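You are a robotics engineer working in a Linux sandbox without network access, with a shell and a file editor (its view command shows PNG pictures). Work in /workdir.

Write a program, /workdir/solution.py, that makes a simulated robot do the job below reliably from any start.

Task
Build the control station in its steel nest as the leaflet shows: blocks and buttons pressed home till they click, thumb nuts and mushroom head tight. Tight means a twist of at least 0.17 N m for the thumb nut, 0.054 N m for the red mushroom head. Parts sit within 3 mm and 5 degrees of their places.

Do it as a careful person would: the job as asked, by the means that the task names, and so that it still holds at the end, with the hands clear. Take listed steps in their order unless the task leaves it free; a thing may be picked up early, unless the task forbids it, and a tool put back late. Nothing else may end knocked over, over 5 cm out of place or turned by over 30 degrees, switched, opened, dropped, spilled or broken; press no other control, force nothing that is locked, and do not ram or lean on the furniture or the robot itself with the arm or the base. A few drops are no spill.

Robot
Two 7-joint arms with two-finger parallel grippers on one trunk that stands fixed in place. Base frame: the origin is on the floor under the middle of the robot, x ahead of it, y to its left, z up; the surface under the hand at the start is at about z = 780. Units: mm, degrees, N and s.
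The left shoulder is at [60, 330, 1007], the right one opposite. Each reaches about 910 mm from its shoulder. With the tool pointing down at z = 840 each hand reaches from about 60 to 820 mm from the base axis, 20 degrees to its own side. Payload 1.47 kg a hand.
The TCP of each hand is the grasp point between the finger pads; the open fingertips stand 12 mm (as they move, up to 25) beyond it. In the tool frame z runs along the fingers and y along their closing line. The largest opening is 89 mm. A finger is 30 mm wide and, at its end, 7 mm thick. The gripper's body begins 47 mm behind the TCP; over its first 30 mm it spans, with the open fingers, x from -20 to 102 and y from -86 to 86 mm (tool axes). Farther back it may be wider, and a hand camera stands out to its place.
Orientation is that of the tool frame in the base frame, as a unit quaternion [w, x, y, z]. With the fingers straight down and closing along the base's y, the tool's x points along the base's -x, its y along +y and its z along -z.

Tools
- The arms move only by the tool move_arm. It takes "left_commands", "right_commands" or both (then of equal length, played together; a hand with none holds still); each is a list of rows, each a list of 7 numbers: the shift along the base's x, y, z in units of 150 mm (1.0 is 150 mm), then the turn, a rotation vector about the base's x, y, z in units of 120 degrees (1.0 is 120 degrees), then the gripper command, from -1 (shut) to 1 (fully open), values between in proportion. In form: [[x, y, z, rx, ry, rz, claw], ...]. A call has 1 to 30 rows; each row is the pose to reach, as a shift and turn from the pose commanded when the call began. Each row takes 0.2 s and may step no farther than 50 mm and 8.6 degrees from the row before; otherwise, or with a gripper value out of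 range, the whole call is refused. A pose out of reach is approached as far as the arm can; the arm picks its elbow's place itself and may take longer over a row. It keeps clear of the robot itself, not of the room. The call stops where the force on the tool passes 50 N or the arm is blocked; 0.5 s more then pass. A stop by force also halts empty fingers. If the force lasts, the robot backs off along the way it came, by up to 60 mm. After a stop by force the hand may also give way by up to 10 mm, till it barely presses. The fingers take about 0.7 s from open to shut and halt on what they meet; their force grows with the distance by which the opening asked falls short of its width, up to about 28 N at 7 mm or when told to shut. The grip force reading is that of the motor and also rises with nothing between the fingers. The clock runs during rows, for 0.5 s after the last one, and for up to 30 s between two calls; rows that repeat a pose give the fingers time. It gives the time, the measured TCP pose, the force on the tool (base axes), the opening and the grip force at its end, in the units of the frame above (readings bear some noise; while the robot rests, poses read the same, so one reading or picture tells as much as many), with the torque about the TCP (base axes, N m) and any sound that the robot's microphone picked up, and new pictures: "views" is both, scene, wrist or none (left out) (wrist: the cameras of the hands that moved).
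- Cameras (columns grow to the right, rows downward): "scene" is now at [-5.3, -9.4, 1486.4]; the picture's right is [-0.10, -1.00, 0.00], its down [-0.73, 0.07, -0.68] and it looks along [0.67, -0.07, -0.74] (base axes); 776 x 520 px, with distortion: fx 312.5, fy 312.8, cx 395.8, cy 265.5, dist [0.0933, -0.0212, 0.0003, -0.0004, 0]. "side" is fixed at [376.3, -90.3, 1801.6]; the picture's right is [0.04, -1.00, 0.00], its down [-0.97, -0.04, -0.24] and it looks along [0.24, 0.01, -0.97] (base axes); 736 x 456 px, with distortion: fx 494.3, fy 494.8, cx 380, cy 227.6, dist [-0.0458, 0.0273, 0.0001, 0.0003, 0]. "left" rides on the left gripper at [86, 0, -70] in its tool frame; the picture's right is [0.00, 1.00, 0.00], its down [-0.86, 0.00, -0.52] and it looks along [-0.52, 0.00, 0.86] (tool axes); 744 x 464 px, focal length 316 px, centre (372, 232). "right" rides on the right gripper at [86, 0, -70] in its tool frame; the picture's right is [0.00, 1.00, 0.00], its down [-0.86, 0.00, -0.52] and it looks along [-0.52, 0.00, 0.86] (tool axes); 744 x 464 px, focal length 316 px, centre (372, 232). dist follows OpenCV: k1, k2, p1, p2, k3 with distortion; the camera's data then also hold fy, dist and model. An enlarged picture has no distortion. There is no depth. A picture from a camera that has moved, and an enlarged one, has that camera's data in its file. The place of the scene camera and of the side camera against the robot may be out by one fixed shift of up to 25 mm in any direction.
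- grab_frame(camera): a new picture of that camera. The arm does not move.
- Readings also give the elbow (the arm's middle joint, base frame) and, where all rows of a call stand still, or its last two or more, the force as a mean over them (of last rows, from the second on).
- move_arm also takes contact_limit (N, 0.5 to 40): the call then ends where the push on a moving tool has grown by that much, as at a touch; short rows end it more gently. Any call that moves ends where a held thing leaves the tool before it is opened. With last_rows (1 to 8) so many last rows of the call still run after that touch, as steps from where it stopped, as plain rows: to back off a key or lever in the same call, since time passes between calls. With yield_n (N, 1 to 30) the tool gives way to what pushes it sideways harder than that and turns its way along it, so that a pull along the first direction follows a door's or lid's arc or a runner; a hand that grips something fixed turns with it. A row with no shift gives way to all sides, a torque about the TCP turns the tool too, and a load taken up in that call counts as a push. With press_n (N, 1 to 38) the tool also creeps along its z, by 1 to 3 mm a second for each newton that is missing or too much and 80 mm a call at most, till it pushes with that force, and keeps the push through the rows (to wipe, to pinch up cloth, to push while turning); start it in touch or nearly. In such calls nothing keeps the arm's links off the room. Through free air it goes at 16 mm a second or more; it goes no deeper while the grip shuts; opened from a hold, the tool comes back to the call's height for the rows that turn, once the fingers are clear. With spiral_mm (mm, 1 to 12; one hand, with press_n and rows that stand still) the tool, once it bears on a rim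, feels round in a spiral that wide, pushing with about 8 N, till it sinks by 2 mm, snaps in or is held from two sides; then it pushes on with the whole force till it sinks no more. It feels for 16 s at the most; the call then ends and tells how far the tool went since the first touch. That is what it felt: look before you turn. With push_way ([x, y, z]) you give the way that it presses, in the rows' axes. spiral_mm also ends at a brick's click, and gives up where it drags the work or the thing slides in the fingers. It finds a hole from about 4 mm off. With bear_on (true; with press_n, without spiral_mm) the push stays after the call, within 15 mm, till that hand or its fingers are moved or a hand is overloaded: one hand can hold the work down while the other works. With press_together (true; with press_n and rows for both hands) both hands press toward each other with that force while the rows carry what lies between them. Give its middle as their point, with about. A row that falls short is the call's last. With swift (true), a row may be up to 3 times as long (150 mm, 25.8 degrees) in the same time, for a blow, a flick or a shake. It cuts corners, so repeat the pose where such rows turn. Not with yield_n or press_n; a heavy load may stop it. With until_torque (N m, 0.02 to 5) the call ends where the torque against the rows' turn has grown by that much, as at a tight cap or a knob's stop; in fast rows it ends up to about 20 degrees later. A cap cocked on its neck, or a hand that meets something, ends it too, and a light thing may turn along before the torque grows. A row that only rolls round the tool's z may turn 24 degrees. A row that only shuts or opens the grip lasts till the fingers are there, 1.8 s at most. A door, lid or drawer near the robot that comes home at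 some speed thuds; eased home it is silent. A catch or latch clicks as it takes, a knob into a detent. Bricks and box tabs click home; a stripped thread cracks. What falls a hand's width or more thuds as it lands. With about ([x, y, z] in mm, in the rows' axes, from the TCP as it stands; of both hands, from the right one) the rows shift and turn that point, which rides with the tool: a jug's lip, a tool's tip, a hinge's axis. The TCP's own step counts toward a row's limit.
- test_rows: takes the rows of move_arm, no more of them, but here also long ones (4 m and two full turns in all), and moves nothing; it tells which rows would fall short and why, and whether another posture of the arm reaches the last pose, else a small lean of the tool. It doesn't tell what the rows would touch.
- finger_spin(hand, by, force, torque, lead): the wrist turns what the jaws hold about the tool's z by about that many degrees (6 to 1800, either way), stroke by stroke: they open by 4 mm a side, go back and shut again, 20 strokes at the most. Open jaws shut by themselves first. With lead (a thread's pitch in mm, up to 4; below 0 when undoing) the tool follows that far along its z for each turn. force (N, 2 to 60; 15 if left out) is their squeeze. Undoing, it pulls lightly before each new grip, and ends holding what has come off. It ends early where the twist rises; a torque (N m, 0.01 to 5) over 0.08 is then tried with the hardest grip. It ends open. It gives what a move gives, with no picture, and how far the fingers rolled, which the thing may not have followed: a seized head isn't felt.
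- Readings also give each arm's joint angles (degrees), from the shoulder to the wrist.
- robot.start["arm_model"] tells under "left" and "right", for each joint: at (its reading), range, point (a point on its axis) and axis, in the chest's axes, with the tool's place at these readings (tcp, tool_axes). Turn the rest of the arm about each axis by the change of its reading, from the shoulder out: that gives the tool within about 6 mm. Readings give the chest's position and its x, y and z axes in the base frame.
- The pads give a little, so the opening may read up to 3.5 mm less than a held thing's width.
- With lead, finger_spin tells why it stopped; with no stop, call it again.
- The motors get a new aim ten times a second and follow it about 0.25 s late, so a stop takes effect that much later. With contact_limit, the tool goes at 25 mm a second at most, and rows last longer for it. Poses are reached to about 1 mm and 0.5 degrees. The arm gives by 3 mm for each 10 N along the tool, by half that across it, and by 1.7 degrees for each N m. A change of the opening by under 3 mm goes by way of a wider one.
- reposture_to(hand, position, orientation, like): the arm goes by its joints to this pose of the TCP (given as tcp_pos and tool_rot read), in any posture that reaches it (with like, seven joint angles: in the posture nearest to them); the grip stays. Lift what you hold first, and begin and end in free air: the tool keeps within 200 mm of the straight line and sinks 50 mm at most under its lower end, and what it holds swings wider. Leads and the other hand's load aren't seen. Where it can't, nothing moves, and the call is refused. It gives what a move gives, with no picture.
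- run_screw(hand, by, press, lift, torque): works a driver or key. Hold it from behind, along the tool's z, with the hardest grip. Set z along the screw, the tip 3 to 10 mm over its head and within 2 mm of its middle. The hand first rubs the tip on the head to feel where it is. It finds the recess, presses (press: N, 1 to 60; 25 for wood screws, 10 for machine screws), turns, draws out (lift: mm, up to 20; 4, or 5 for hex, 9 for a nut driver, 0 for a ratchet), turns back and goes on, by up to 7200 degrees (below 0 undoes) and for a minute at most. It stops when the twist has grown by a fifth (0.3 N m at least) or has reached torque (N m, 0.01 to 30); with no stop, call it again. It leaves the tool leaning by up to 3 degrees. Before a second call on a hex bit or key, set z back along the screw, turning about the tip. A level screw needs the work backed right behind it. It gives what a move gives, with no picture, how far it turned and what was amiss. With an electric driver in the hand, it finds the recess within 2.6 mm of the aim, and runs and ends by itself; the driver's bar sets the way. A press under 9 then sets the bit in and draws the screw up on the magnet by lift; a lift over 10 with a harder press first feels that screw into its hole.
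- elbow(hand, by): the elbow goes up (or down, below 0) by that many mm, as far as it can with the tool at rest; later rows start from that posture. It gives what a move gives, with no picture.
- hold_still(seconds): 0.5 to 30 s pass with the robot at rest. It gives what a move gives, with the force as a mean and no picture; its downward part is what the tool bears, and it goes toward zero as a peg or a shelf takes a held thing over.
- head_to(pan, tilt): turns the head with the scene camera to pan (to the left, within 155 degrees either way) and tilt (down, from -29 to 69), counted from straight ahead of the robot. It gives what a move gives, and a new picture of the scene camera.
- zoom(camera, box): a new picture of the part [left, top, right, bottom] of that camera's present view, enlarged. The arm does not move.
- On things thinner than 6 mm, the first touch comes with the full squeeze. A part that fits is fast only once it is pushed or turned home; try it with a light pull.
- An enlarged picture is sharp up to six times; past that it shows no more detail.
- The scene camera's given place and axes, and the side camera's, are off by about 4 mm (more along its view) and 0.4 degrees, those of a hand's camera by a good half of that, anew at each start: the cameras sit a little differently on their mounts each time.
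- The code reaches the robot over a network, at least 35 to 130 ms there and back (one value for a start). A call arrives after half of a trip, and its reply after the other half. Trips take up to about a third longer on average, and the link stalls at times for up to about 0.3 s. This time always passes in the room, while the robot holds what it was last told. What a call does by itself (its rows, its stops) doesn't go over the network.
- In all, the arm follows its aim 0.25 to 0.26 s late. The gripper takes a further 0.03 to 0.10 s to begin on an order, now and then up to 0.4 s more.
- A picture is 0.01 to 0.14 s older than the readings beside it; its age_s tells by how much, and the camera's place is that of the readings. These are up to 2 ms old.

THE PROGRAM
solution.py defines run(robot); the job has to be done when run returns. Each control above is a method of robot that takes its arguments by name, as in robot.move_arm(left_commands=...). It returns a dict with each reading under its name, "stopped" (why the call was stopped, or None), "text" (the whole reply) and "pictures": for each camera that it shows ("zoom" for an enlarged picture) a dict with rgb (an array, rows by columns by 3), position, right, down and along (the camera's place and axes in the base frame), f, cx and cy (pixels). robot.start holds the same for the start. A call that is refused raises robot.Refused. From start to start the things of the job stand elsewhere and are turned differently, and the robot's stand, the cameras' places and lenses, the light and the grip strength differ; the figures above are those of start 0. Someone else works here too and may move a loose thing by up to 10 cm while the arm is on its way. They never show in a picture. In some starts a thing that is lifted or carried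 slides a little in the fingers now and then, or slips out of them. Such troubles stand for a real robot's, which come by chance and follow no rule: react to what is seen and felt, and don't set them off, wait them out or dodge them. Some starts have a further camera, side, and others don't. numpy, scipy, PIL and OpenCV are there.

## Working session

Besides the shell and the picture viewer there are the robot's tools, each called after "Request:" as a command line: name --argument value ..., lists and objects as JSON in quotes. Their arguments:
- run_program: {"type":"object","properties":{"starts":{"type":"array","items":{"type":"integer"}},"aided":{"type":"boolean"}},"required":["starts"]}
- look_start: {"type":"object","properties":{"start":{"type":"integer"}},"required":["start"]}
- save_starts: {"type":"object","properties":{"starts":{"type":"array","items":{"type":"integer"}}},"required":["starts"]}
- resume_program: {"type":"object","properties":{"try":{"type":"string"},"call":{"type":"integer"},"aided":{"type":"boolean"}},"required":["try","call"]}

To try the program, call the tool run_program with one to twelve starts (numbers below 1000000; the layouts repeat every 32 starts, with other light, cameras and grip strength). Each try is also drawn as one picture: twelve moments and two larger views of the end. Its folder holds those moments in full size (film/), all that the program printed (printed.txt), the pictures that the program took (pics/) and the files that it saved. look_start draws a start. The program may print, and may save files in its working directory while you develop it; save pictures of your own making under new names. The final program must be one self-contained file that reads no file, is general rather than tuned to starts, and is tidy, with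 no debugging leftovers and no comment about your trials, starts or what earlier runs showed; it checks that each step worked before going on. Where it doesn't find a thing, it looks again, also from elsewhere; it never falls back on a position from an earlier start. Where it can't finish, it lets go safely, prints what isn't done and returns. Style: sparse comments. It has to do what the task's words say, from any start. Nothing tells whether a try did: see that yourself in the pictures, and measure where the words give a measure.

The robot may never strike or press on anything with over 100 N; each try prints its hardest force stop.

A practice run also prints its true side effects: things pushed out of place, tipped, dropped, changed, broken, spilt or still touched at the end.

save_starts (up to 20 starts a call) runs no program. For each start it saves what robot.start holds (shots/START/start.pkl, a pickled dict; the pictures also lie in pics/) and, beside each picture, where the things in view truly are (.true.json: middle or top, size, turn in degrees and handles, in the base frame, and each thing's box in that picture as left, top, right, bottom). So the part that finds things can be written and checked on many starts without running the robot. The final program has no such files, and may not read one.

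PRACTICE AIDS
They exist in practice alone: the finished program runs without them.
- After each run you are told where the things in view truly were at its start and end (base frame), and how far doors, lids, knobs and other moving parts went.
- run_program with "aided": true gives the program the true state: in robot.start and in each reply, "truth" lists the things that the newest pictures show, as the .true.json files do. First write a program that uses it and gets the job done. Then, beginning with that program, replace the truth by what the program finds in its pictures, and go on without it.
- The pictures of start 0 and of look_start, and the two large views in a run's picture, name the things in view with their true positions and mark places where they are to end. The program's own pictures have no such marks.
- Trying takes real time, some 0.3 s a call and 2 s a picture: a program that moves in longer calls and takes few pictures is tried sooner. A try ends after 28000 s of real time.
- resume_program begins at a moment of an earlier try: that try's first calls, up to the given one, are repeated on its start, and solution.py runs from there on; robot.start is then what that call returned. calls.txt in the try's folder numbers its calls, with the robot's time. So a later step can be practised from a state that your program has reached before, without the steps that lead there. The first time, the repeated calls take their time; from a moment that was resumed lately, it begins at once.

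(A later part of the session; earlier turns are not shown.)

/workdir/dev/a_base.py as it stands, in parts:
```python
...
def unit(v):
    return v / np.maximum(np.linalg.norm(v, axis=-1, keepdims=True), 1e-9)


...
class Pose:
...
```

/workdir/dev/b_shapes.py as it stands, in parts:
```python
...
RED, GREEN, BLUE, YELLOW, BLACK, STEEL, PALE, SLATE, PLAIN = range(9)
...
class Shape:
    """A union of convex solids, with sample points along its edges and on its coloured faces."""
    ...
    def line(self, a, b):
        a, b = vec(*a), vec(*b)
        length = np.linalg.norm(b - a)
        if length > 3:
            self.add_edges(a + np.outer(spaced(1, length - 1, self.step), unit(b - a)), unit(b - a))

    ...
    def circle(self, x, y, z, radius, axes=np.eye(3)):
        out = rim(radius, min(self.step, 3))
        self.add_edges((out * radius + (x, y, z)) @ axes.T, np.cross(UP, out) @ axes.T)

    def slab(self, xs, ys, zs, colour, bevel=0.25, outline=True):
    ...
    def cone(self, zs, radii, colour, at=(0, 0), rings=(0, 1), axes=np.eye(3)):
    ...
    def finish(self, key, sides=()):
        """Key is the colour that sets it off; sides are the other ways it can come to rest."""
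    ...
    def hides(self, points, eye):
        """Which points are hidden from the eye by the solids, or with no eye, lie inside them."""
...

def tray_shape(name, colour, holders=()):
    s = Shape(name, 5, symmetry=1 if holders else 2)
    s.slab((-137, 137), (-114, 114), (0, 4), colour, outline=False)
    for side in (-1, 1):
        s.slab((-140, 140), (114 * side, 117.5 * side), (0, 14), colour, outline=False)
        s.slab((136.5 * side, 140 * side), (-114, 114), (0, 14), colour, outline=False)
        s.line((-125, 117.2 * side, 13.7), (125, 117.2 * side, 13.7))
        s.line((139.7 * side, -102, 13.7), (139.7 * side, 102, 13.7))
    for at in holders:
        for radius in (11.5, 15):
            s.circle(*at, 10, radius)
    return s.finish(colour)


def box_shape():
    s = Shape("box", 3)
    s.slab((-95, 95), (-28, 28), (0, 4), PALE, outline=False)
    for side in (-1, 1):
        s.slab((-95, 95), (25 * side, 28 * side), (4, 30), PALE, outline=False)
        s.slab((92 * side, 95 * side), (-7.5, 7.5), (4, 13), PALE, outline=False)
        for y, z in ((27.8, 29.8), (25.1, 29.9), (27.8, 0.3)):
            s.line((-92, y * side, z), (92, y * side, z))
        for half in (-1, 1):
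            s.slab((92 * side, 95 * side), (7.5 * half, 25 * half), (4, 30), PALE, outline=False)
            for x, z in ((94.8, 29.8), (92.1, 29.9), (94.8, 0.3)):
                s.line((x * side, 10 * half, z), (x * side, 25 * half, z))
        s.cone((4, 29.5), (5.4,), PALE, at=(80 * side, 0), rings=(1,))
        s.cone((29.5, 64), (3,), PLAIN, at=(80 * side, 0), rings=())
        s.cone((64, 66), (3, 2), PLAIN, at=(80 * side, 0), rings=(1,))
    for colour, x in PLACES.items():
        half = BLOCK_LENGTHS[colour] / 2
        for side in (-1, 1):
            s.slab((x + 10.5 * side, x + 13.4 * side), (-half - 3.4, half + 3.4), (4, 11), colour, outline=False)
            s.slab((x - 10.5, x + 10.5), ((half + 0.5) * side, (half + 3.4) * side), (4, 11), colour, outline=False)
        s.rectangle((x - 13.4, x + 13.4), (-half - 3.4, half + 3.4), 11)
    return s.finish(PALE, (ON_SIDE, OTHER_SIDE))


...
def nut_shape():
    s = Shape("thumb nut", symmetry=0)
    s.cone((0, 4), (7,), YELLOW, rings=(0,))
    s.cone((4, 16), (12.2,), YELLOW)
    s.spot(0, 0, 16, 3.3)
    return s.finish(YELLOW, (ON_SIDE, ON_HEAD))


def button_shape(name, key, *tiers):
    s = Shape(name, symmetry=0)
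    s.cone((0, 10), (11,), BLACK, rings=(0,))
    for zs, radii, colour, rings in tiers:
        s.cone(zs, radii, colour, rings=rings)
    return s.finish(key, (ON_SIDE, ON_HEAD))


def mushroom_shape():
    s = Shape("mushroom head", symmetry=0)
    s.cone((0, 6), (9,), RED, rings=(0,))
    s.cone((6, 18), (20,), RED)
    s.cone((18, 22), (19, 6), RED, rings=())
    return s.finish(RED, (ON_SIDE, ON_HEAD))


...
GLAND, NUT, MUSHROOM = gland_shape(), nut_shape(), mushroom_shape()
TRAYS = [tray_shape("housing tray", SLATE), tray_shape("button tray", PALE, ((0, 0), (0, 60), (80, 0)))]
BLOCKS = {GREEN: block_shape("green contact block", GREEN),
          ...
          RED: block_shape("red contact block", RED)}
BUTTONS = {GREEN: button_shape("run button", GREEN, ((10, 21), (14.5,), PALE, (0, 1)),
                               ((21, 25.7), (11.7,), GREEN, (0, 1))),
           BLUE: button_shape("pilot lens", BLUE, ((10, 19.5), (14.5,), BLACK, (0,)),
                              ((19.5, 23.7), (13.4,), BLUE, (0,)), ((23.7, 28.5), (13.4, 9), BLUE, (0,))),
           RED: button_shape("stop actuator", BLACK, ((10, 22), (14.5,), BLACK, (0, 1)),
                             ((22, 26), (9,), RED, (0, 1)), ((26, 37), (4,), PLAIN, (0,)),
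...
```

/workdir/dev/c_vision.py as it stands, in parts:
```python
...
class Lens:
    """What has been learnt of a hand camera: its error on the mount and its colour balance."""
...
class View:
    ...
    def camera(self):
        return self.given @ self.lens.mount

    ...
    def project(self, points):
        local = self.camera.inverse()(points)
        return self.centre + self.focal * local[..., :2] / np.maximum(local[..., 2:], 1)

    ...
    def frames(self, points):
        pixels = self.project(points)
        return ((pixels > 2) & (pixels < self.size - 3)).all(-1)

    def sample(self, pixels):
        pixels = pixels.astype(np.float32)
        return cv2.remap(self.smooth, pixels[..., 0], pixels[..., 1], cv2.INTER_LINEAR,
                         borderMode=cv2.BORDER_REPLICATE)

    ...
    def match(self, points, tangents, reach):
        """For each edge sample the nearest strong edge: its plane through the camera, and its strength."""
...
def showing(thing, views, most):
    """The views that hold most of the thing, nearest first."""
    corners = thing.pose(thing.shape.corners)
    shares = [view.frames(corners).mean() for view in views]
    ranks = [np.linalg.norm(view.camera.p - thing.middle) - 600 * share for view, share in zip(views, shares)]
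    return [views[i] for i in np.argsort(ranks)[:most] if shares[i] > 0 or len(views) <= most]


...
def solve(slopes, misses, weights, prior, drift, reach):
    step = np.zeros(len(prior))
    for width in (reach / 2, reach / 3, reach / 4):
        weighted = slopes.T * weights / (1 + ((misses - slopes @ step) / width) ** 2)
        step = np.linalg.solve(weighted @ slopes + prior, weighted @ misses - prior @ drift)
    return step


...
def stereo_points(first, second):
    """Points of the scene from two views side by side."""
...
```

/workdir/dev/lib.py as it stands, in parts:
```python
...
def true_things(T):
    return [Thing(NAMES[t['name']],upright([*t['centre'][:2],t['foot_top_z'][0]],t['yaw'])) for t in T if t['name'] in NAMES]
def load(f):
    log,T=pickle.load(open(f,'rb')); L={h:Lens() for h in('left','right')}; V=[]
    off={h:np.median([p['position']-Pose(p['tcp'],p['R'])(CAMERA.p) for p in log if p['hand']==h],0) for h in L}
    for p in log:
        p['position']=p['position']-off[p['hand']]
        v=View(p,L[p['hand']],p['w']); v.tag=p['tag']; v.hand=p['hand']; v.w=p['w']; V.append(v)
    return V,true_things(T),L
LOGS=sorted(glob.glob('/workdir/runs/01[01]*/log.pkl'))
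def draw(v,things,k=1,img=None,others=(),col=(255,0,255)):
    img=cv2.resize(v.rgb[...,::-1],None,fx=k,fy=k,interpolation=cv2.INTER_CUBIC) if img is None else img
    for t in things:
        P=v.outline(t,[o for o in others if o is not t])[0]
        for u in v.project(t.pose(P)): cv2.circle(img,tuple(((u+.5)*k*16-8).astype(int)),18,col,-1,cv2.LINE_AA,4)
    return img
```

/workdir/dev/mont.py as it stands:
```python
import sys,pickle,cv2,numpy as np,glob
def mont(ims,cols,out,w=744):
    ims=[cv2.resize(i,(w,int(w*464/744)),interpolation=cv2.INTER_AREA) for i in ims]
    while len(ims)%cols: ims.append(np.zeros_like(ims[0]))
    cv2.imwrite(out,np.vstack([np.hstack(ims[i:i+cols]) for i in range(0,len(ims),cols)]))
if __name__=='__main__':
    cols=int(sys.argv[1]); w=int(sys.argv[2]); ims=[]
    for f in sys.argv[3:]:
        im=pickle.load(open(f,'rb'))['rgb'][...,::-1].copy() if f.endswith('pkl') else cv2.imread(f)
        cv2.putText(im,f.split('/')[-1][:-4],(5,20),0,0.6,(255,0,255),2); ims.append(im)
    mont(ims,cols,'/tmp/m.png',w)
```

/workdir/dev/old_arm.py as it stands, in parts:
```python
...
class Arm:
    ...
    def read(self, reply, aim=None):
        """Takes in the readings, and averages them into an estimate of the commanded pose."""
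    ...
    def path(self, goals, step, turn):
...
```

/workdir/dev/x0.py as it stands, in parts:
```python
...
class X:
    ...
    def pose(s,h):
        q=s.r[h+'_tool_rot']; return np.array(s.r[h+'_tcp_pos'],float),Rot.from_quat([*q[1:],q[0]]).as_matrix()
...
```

View /tmp/m.png

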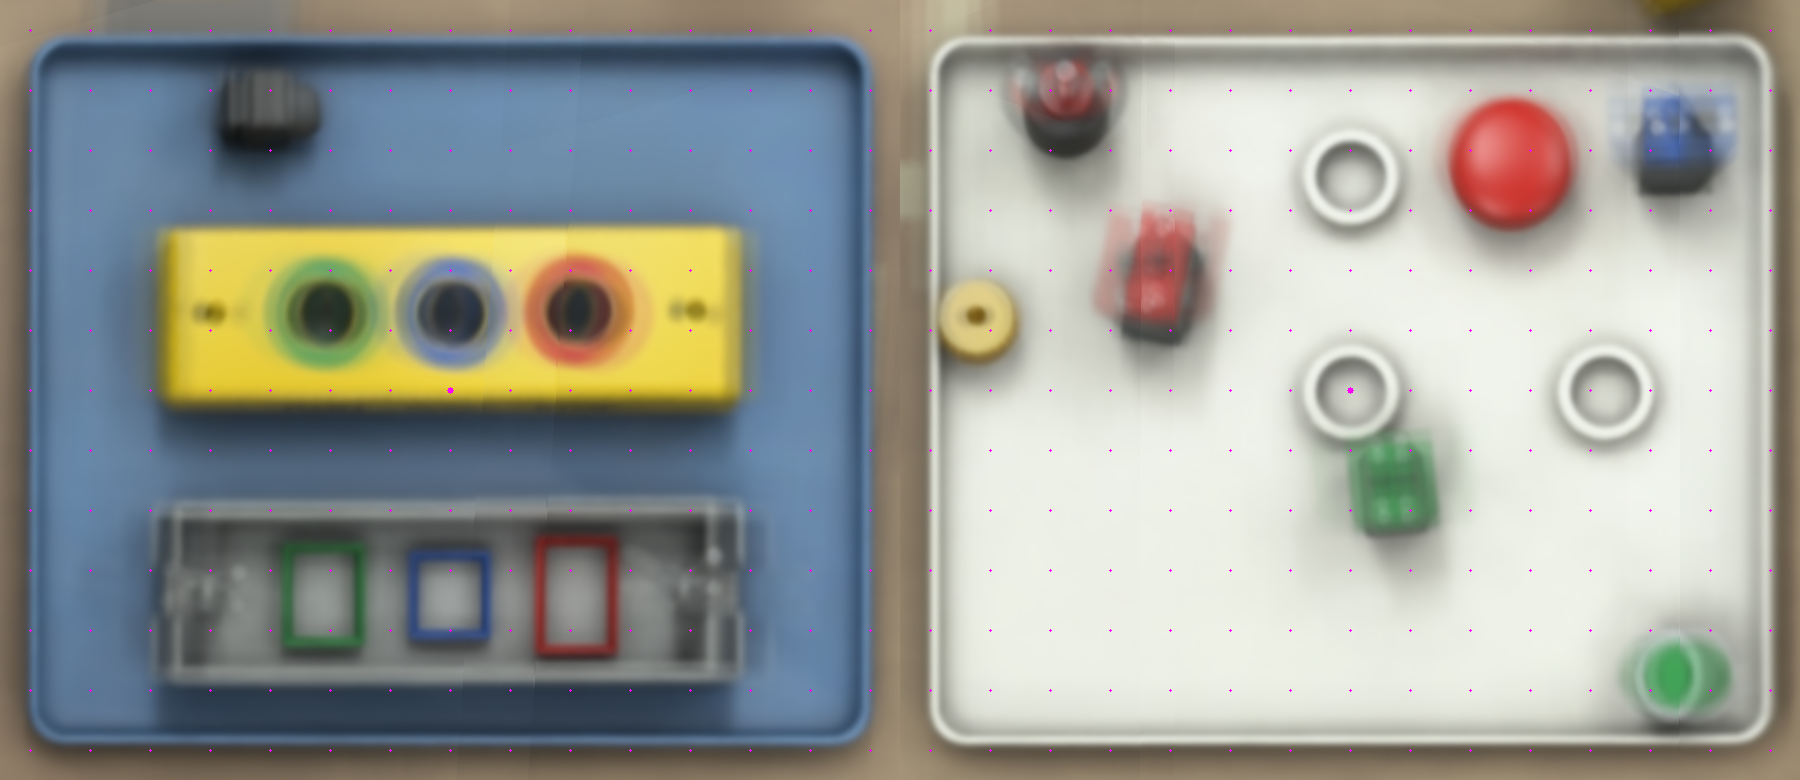

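```bash
cd /workdir; cat > /tmp/s4.py <<'E'
import sys; sys.path.insert(0,'/workdir/dev')
from lib import *
from scipy.optimize import minimize
M=pickle.load(open('/workdir/dev/mounts.pkl','rb'))
def es(v,P,Tn):
    ok=v.frames(P)
    if ok.sum()<6: return 0,0
    px=v.project(P[ok]); al=unit(v.project(P[ok]+.5*Tn[ok])-px); ac=np.c_[-al[:,1],al[:,0]]
    g=np.linalg.norm(v.sample((px+ac)[None])-v.sample((px-ac)[None]),axis=2)
    return g.sum(),ok.sum()
for f in LOGS:
    V,T,L=load(f)
    for h in L: L[h].mount=Pose(*M[f,h])
    S=[v for v in V if v.tag in('survey','cal')]
    for t in T:
        if t.shape is TRAYS[1]:
            vs=showing(t,S,14)
            o=rim(12,1.5); Tn=np.cross(UP,o)@t.pose.R.T
            for c in((0,0),(0,71),(85,0)):
                res=[]
                for r0 in (12,16):
                    def cost(q):
                        a=vec(*[es(v,t.pose(o*q[3]+q[:3]),Tn) for v in vs]).sum(0); return -a[0]/max(a[1],1)
                    best=min((minimize(cost,[*c,z0,r0],method='Nelder-Mead',options=dict(xatol=.05,fatol=1e-4,initial_simplex=np.r_[[[*c,z0,r0]],np.eye(4)*.7+[*c,z0,r0]])) for z0 in(9,13)),key=lambda r:r.fun)
                    res.append((best.x.round(1),round(-best.fun,3)))
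                print(f[-18:],t.pose.yaw.round(),res)
E
python3 /tmp/s4.py
```

```text
010_start3/log.pkl -90.0 [(array([ 0.5,  0.2, 10.4, 11.8]), np.float64(0.22)), (array([ 0.4,  0.2,  9.6, 15.6]), np.float64(0.131))]
010_start3/log.pkl -90.0 [(array([ 0.6, 72.4, 10.2, 11.8]), np.float64(0.221)), (array([ 0.5, 72.4,  9.9, 15.6]), np.float64(0.126))]
010_start3/log.pkl -90.0 [(array([85.6,  0.2, 10.7, 11.8]), np.float64(0.226)), (array([85.5,  0.2, 10. , 15.6]), np.float64(0.127))]
011_start0/log.pkl -90.0 [(array([ 0.1, -0.2, 10.7, 11.8]), np.float64(0.224)), (array([ 0.3, -1.6,  7.8, 13.8]), np.float64(0.204))]
011_start0/log.pkl -90.0 [(array([ 0. , 71.8, 10.8, 11.7]), np.float64(0.242)), (array([ 0.2, 70.7,  7.9, 13.8]), np.float64(0.221))]
011_start0/log.pkl -90.0 [(array([85.1, -0.1, 11. , 11.7]), np.float64(0.226)), (array([85.2, -0.1, 10. , 15.5]), np.float64(0.133))]
011_start1/log.pkl -90.0 [(array([ 0.7,  0.1, 10.5, 11.7]), np.float64(0.198)), (array([ 0.8,  0.1,  9.8, 15.6]), np.float64(0.112))]
011_start1/log.pkl -90.0 [(array([ 0.7, 72.3, 10.5, 11.7]), np.float64(0.196)), (array([ 0.9, 72.3,  9.9, 15.7]), np.float64(0.139))]
011_start1/log.pkl -90.0 [(array([85.8,  0.2, 10.7, 11.7]), np.float64(0.197)), (array([85.7,  0.2, 10.2, 15.6]), np.float64(0.116))]
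11_start11/log.pkl -90.0 [(array([ 0.6,  0.1, 11.3, 11.8]), np.float64(0.219)), (array([ 0.6,  0.1, 10.5, 15.6]), np.float64(0.124))]
11_start11/log.pkl -90.0 [(array([ 0.5, 72.1, 11.3, 11.8]), np.float64(0.234)), (array([ 0.5, 72.1, 10.5, 15.6]), np.float64(0.13))]
11_start11/log.pkl -90.0 [(array([85.6,  0.1, 27.9, 11.5]), np.float64(0.254)), (array([85.6,  0.2, 27.7, 11.5]), np.float64(0.254))]
11_start14/log.pkl -90.0 [(array([ 0.4, -0.1, 11. , 11.8]), np.float64(0.248)), (array([ 0.5, -0.1, 10.4, 15.6]), np.float64(0.163))]
11_start14/log.pkl -90.0 [(array([ 0.4, 71.8, 10.8, 11.7]), np.float64(0.216)), (array([ 0.6, 71.9,  9.7, 15.5]), np.float64(0.127))]
11_start14/log.pkl -90.0 [(array([85.5, -0.1, 11.1, 11.8]), np.float64(0.262)), (array([85.5, -0.1, 10.2, 15.6]), np.float64(0.157))]
011_start5/log.pkl -90.0 [(array([-0.3,  0.6, 10.4, 11.8]), np.float64(0.257)), (array([-0.2,  0.6,  9.5, 15.6]), np.float64(0.139))]
011_start5/log.pkl -90.0 [(array([-0.3, 72.7, 10.4, 11.8]), np.float64(0.253)), (array([-0.3, 72.6, 10.1, 15.7]), np.float64(0.201))]
011_start5/log.pkl -90.0 [(array([84.9,  0.5, 10.2, 11.8]), np.float64(0.258)), (array([84.9,  0.6,  9.5, 15.6]), np.float64(0.152))]
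011_start8/log.pkl -90.0 [(array([-0. ,  0.2, 16. , 14.9]), np.float64(0.234)), (array([-0. ,  0.2, 15.9, 15. ]), np.float64(0.234))]
011_start8/log.pkl -90.0 [(array([-0.3, 72.4,  9.7, 11.8]), np.float64(0.219)), (array([-0.1, 72.1,  9.7, 15.7]), np.float64(0.187))]
011_start8/log.pkl -90.0 [(array([85. ,  0.1,  9.9, 11.8]), np.float64(0.24)), (array([85. ,  0.2,  9.5, 15.7]), np.float64(0.148))]
```

```bash
cd /workdir; python3 - <<'E'
import re
s=open('dev/b_shapes.py').read()
old=s[s.index("def tray_shape"):s.index("def box_shape")]
new='''def tray_shape(name, colour, holders=()):
    s = Shape(name, 4, symmetry=1 if holders else 2)
    s.slab((-137, 137), (-114.5, 114.5), (0, 4), colour, outline=False)
    for side in (-1, 1):
        s.slab((-140, 140), (114.5 * side, 117.5 * side), (0, 14), colour, outline=False)
        s.slab((137 * side, 140 * side), (-114.5, 114.5), (0, 14), colour, outline=False)
        for inset in (0.2, 2.8):
            s.line((-125, (117.5 - inset) * side, 13.7), (125, (117.5 - inset) * side, 13.7))
            s.line(((140 - inset) * side, -102, 13.7), ((140 - inset) * side, 102, 13.7))
    for at, radius in product(holders, (11.7, 15.6)):
        s.circle(*at, 10, radius)
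    return s.finish(colour)


'''
s=s.replace(old,new).replace("((0, 0), (0, 60), (80, 0))","((0, 0), (0, 72), (85, 0))")
open('dev/b_shapes.py','w').write(s)
E
cat > /tmp/s5.py <<'E'
import sys; sys.path.insert(0,'/workdir/dev')
from lib import *
M=pickle.load(open('/workdir/dev/mounts.pkl','rb'))
def loadz(pat,log):
    out=[]
    for f in sorted(glob.glob(pat)):
        p=pickle.load(open(f,'rb')); L=Lens(); L.mount=Pose(*M[log,p['hand']])
        p['position']=Pose(p['tcp'],Rotation.from_matrix(np.c_[p['right'],p['down'],p['along']]).as_matrix()@CAMERA.R.T)(CAMERA.p)
        v=View(p,L,p['w']); v.truth=true_things(p['truth'] or []); v.name=f; out.append(v)
    return out
if __name__=='__main__':
  ims=[]
  for key,shape in(('green_run',BUTTONS[GREEN]),('pilot',BUTTONS[BLUE]),('stop_act',BUTTONS[RED]),('mushroom',MUSHROOM),('nut',NUT)):
    vs=loadz(f'/workdir/runs/003_start0/z*_{key}.pkl','/workdir/runs/011_start0/log.pkl')
    t=min([t for t in vs[0].truth if t.shape is shape],key=lambda t:np.linalg.norm(vs[0].project(t.middle)-vs[0].size/2))
    th=fit(t,vs,(2,2,.05,.1,.1,.1)); print(key,th.pose.p-t.pose.p,th.score)
    for v in vs:
        u=v.project(th.middle).astype(int); im=draw(v,[th],2); r=300
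        ims.append(cv2.getRectSubPix(im,(2*r*744//464,2*r),tuple(map(float,u*2))))
  mont(ims,3,'/tmp/m.png',650)
E
python3 /tmp/s5.py
```

```text
green_run [ 0.32 -0.35 -0.  ] 0.6091421747481579
pilot [-0.12 -0.73 -0.  ] 0.6551202867292005
stop_act [ 0.35 -0.31  0.02] 0.6543450929846656
mushroom [-0.05  0.14 -0.  ] 0.6446718591737645
nut [-0.07 -0.22  0.  ] 0.8584030575522339
```

View /tmp/m.png

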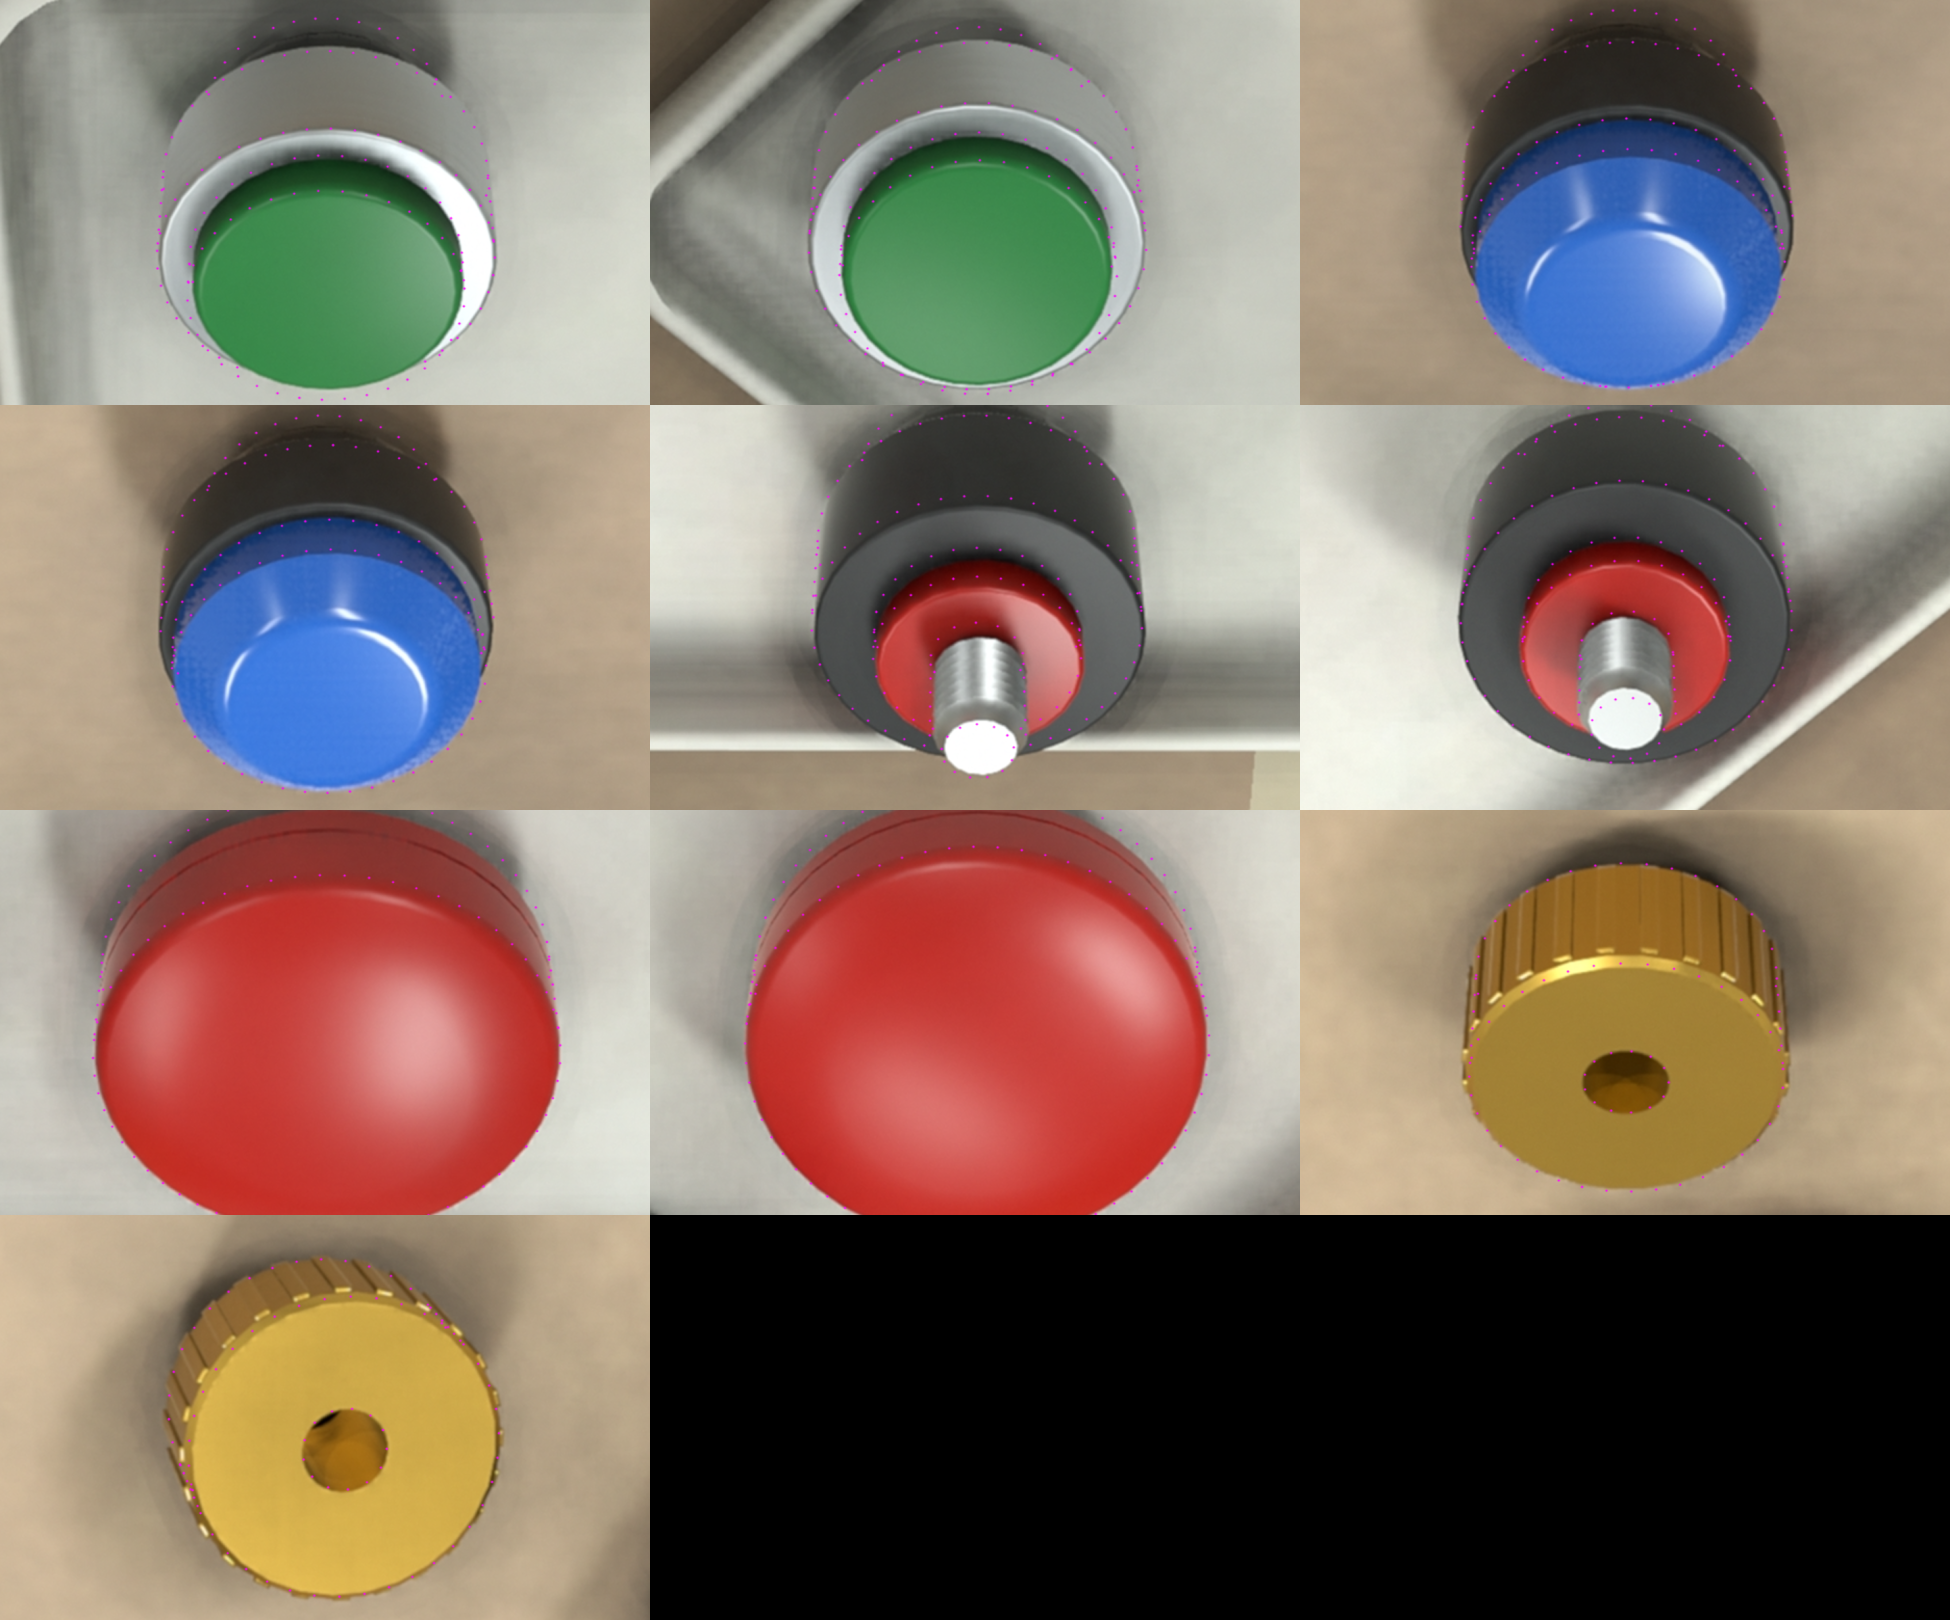

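```bash
cd /workdir; cat > /tmp/s6.py <<'E'
import sys; sys.path.insert(0,'/tmp')
from s5 import *
from scipy.optimize import minimize
for key,shape,cs in(('green_run',BUTTONS[GREEN],((0,10.5),(10,14.5),(21,14.5),(21,11.5),(25.5,11.3))),('pilot',BUTTONS[BLUE],((0,10.5),(10,14.5),(19.5,14.5),(19.5,13.4),(24,13.4),(28.5,8.7))),('stop_act',BUTTONS[RED],((10,14.5),(22.5,14.5),(22.5,9),(26.5,8.8),(26.5,4),(38,3))),('mushroom',MUSHROOM,((7,20),(18,20))),('nut',NUT,((4,12.2),(16,12),(16,3.3)))):
    vs=loadz(f'/workdir/runs/003_start0/z*_{key}.pkl','/workdir/runs/011_start0/log.pkl')
    t=min([t for t in vs[0].truth if t.shape is shape],key=lambda t:np.linalg.norm(vs[0].project(t.middle)-vs[0].size/2))
    print(key)
    for z,r in cs:
        o=rim(12,.5); Tn=np.cross(UP,o); q=vec(0,0,z,r)
        vis=[~t.hides(t.pose.p+o*r+z*UP,v.camera.p) for v in vs]
        for reach in(1.5,1.2,.8,.6,.5):
            A=[];b=[];w=[]
            for v,m in zip(vs,vis):
                P=t.pose.p+o[m]*q[3]+q[:3]
                if m.sum()<3: continue
                pl,st=v.match(P,Tn[m],reach); A.append(np.c_[pl,(pl*o[m]).sum(1)]); b.append(((v.camera.p-P)*pl).sum(1)); w.append(st*100)
            if A: q+=solve(np.vstack(A),np.concatenate(b),np.concatenate(w),np.eye(4)*.3,np.zeros(4),reach)
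        print('  ',(z,r),q,[m.mean().round(2) for m in vis])
E
python3 /tmp/s6.py
```

```text
green_run
   (0, 10.5) [ 0.13 -0.31  9.28 14.28] [np.float64(0.43), np.float64(0.31)]
   (10, 14.5) [ 0.1  -0.31  9.41 14.33] [np.float64(0.55), np.float64(0.54)]
   (21, 14.5) [ 0.12 -0.25 21.2  14.17] [np.float64(0.83), np.float64(1.0)]
   (21, 11.5) [ 0.09 -0.25 21.59 11.45] [np.float64(0.54), np.float64(0.54)]
   (25.5, 11.3) [ 0.22 -0.47 25.12 11.1 ] [np.float64(1.0), np.float64(1.0)]
pilot
   (0, 10.5) [-1.53 -0.33  6.38 12.56] [np.float64(0.43), np.float64(0.41)]
   (10, 14.5) [-1.91 -0.72 11.67 14.33] [np.float64(0.55), np.float64(0.56)]
   (19.5, 14.5) [ 2.22 -0.41 16.88 14.2 ] [np.float64(0.68), np.float64(0.68)]
   (19.5, 13.4) [-2.34 -0.15 22.42 13.52] [np.float64(0.56), np.float64(0.56)]
   (24, 13.4) [-1.97 -0.74 26.17 12.85] [np.float64(1.0), np.float64(1.0)]
   (28.5, 8.7) [-0.48 -1.15 28.89  8.67] [np.float64(1.0), np.float64(1.0)]
stop_act
   (10, 14.5) [-0.39  0.13 10.25 14.38] [np.float64(0.55), np.float64(0.54)]
   (22.5, 14.5) [-0.55  0.22 24.16 14.21] [np.float64(0.92), np.float64(1.0)]
   (22.5, 9) [-0.25  0.06 24.39  8.96] [np.float64(0.6), np.float64(0.6)]
   (26.5, 8.8) [-0.4   0.1  28.01  8.82] [np.float64(0.86), np.float64(0.87)]
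   (26.5, 4) [-0.25  0.06 28.69  4.04] [np.float64(0.65), np.float64(0.65)]
   (38, 3) [-0.29  0.07 38.03  2.99] [np.float64(1.0), np.float64(1.0)]
mushroom
   (7, 20) [-0.26  0.17  8.66 19.9 ] [np.float64(0.53), np.float64(0.52)]
   (18, 20) [-0.28  0.22 18.25 19.89] [np.float64(1.0), np.float64(1.0)]
nut
   (4, 12.2) [-0.08 -0.62  4.47 12.11] [np.float64(0.56), np.float64(0.54)]
   (16, 12) [ 0.   -0.15 16.02 11.89] [np.float64(1.0), np.float64(1.0)]
   (16, 3.3) [-0.01 -0.12 15.98  3.33] [np.float64(1.0), np.float64(1.0)]
```

```bash
cd /workdir; python3 - <<'E'
s=open('dev/b_shapes.py').read()
old=s[s.index("BUTTONS = {"):]
new='''BUTTONS = {GREEN: button_shape("run button", GREEN, ((10, 21.2), (14.3,), PALE, (0, 1)),
                               ((21.2, 25.3), (11.3,), GREEN, (0, 1))),
           BLUE: button_shape("pilot lens", BLUE, ((10, 20), (14.4,), BLACK, (0,)),
                              ((20, 24), (13.4,), BLUE, (0,)), ((24, 28.5), (13.4, 8.8), BLUE, (0,))),
           RED: button_shape("stop actuator", BLACK, ((10, 24), (14.3,), BLACK, (0, 1)),
                             ((24, 28), (8.9,), RED, (0, 1)), ((28, 37), (4,), PLAIN, (0,)),
                             ((37, 38), (4, 3), PLAIN, (1,)))}
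'''
s=s.replace(old,new)
s=s.replace('''    s.cone((0, 6), (9,), RED, rings=(0,))
    s.cone((6, 18), (20,), RED)
    s.cone((18, 22), (19, 6), RED, rings=())''','''    s.cone((0, 8.3), (9,), RED, rings=())
    s.cone((8.3, 18.2), (19.9,), RED)
    s.cone((18.2, 22), (19, 6), RED, rings=())''')
s=s.replace("s.cone((0, 10), (11,), BLACK, rings=(0,))","s.cone((0, 10), (11,), BLACK, rings=())")
s=s.replace("s.cone((4, 16), (12.2,), YELLOW)","s.cone((4, 16), (12.05,), YELLOW)").replace("s.cone((0, 4), (7,), YELLOW, rings=(0,))","s.cone((0, 4), (7,), YELLOW, rings=())")
open('dev/b_shapes.py','w').write(s)
E
cat > /tmp/s7.py <<'E'
import sys; sys.path.insert(0,'/workdir/dev')
from lib import *
M=pickle.load(open('/workdir/dev/mounts.pkl','rb'))
ims=[]
for f in LOGS[1:5]:
    V,T,L=load(f)
    for h in L: L[h].mount=Pose(*M[f,h])
    S=[v for v in V if v.tag=='survey']; t0=time.time()
    Ps=[stereo_points(a,b) for a,b in zip(S[::2],S[1::2])]; P=np.vstack(Ps)
    print(f,len(P),time.time()-t0,[np.median(p[abs(p[:,2]-780)<20,2]).round(1) for p in Ps],np.histogram(P[:,2],np.arange(770,800,2))[0])
    H=np.full((350,700),-1.); i=((1000-P[:,0])/2).astype(int); j=((700-P[:,1])/2).astype(int); ok=(i>=0)&(i<350)&(j>=0)&(j<700)
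    np.maximum.at(H,(i[ok],j[ok]),P[ok,2]-770)
    im=cv2.applyColorMap((H*2.5).clip(0,255).astype(np.uint8),cv2.COLORMAP_JET); im[H<0]=0; ims.append(cv2.resize(im,None,fx=1.4,fy=1.4,interpolation=0))
cv2.imwrite('/tmp/m.png',np.vstack([np.hstack(ims[:2]),np.hstack(ims[2:])]))
E
python3 /tmp/s7.py
```

```text
/workdir/runs/011_start0/log.pkl 416515 6.6840291023254395 [np.float64(795.7), np.float64(790.8), np.float64(789.4), np.float64(791.9), np.float64(787.8), np.float64(795.6), np.float64(789.9), np.float64(788.0), np.float64(789.0), np.float64(789.6)] [  610  1182  3105  6623 12063 17095 20993 20908 24662 35100 41494 38611 31956 23333]
/workdir/runs/011_start1/log.pkl 446852 5.458134174346924 [np.float64(793.7), np.float64(792.0), np.float64(791.7), np.float64(792.3), np.float64(790.4), np.float64(790.1), np.float64(792.5), np.float64(788.9), np.float64(790.6), np.float64(791.2)] [  428   498   961  2851  6589 13741 18949 22483 26249 33854 45667 50049 37459 26828]
/workdir/runs/011_start11/log.pkl 434585 6.336955785751343 [np.float64(791.4), np.float64(791.5), np.float64(789.9), np.float64(790.5), np.float64(789.8), np.float64(789.1), np.float64(789.7), np.float64(790.0), np.float64(786.4), np.float64(790.4)] [  260   511  1434  3151  8299 18713 26633 29123 30054 35053 37431 37046 29843 19479]
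/workdir/runs/011_start14/log.pkl 437765 5.452125072479248 [np.float64(790.5), np.float64(792.5), np.float64(793.2), np.float64(791.1), np.float64(789.7), np.float64(786.7), np.float64(790.0), np.float64(789.7), np.float64(790.4), np.float64(787.4)] [  384   764  1604  4227 10807 17522 21798 24025 29580 36490 42915 39581 30531 21324]
```

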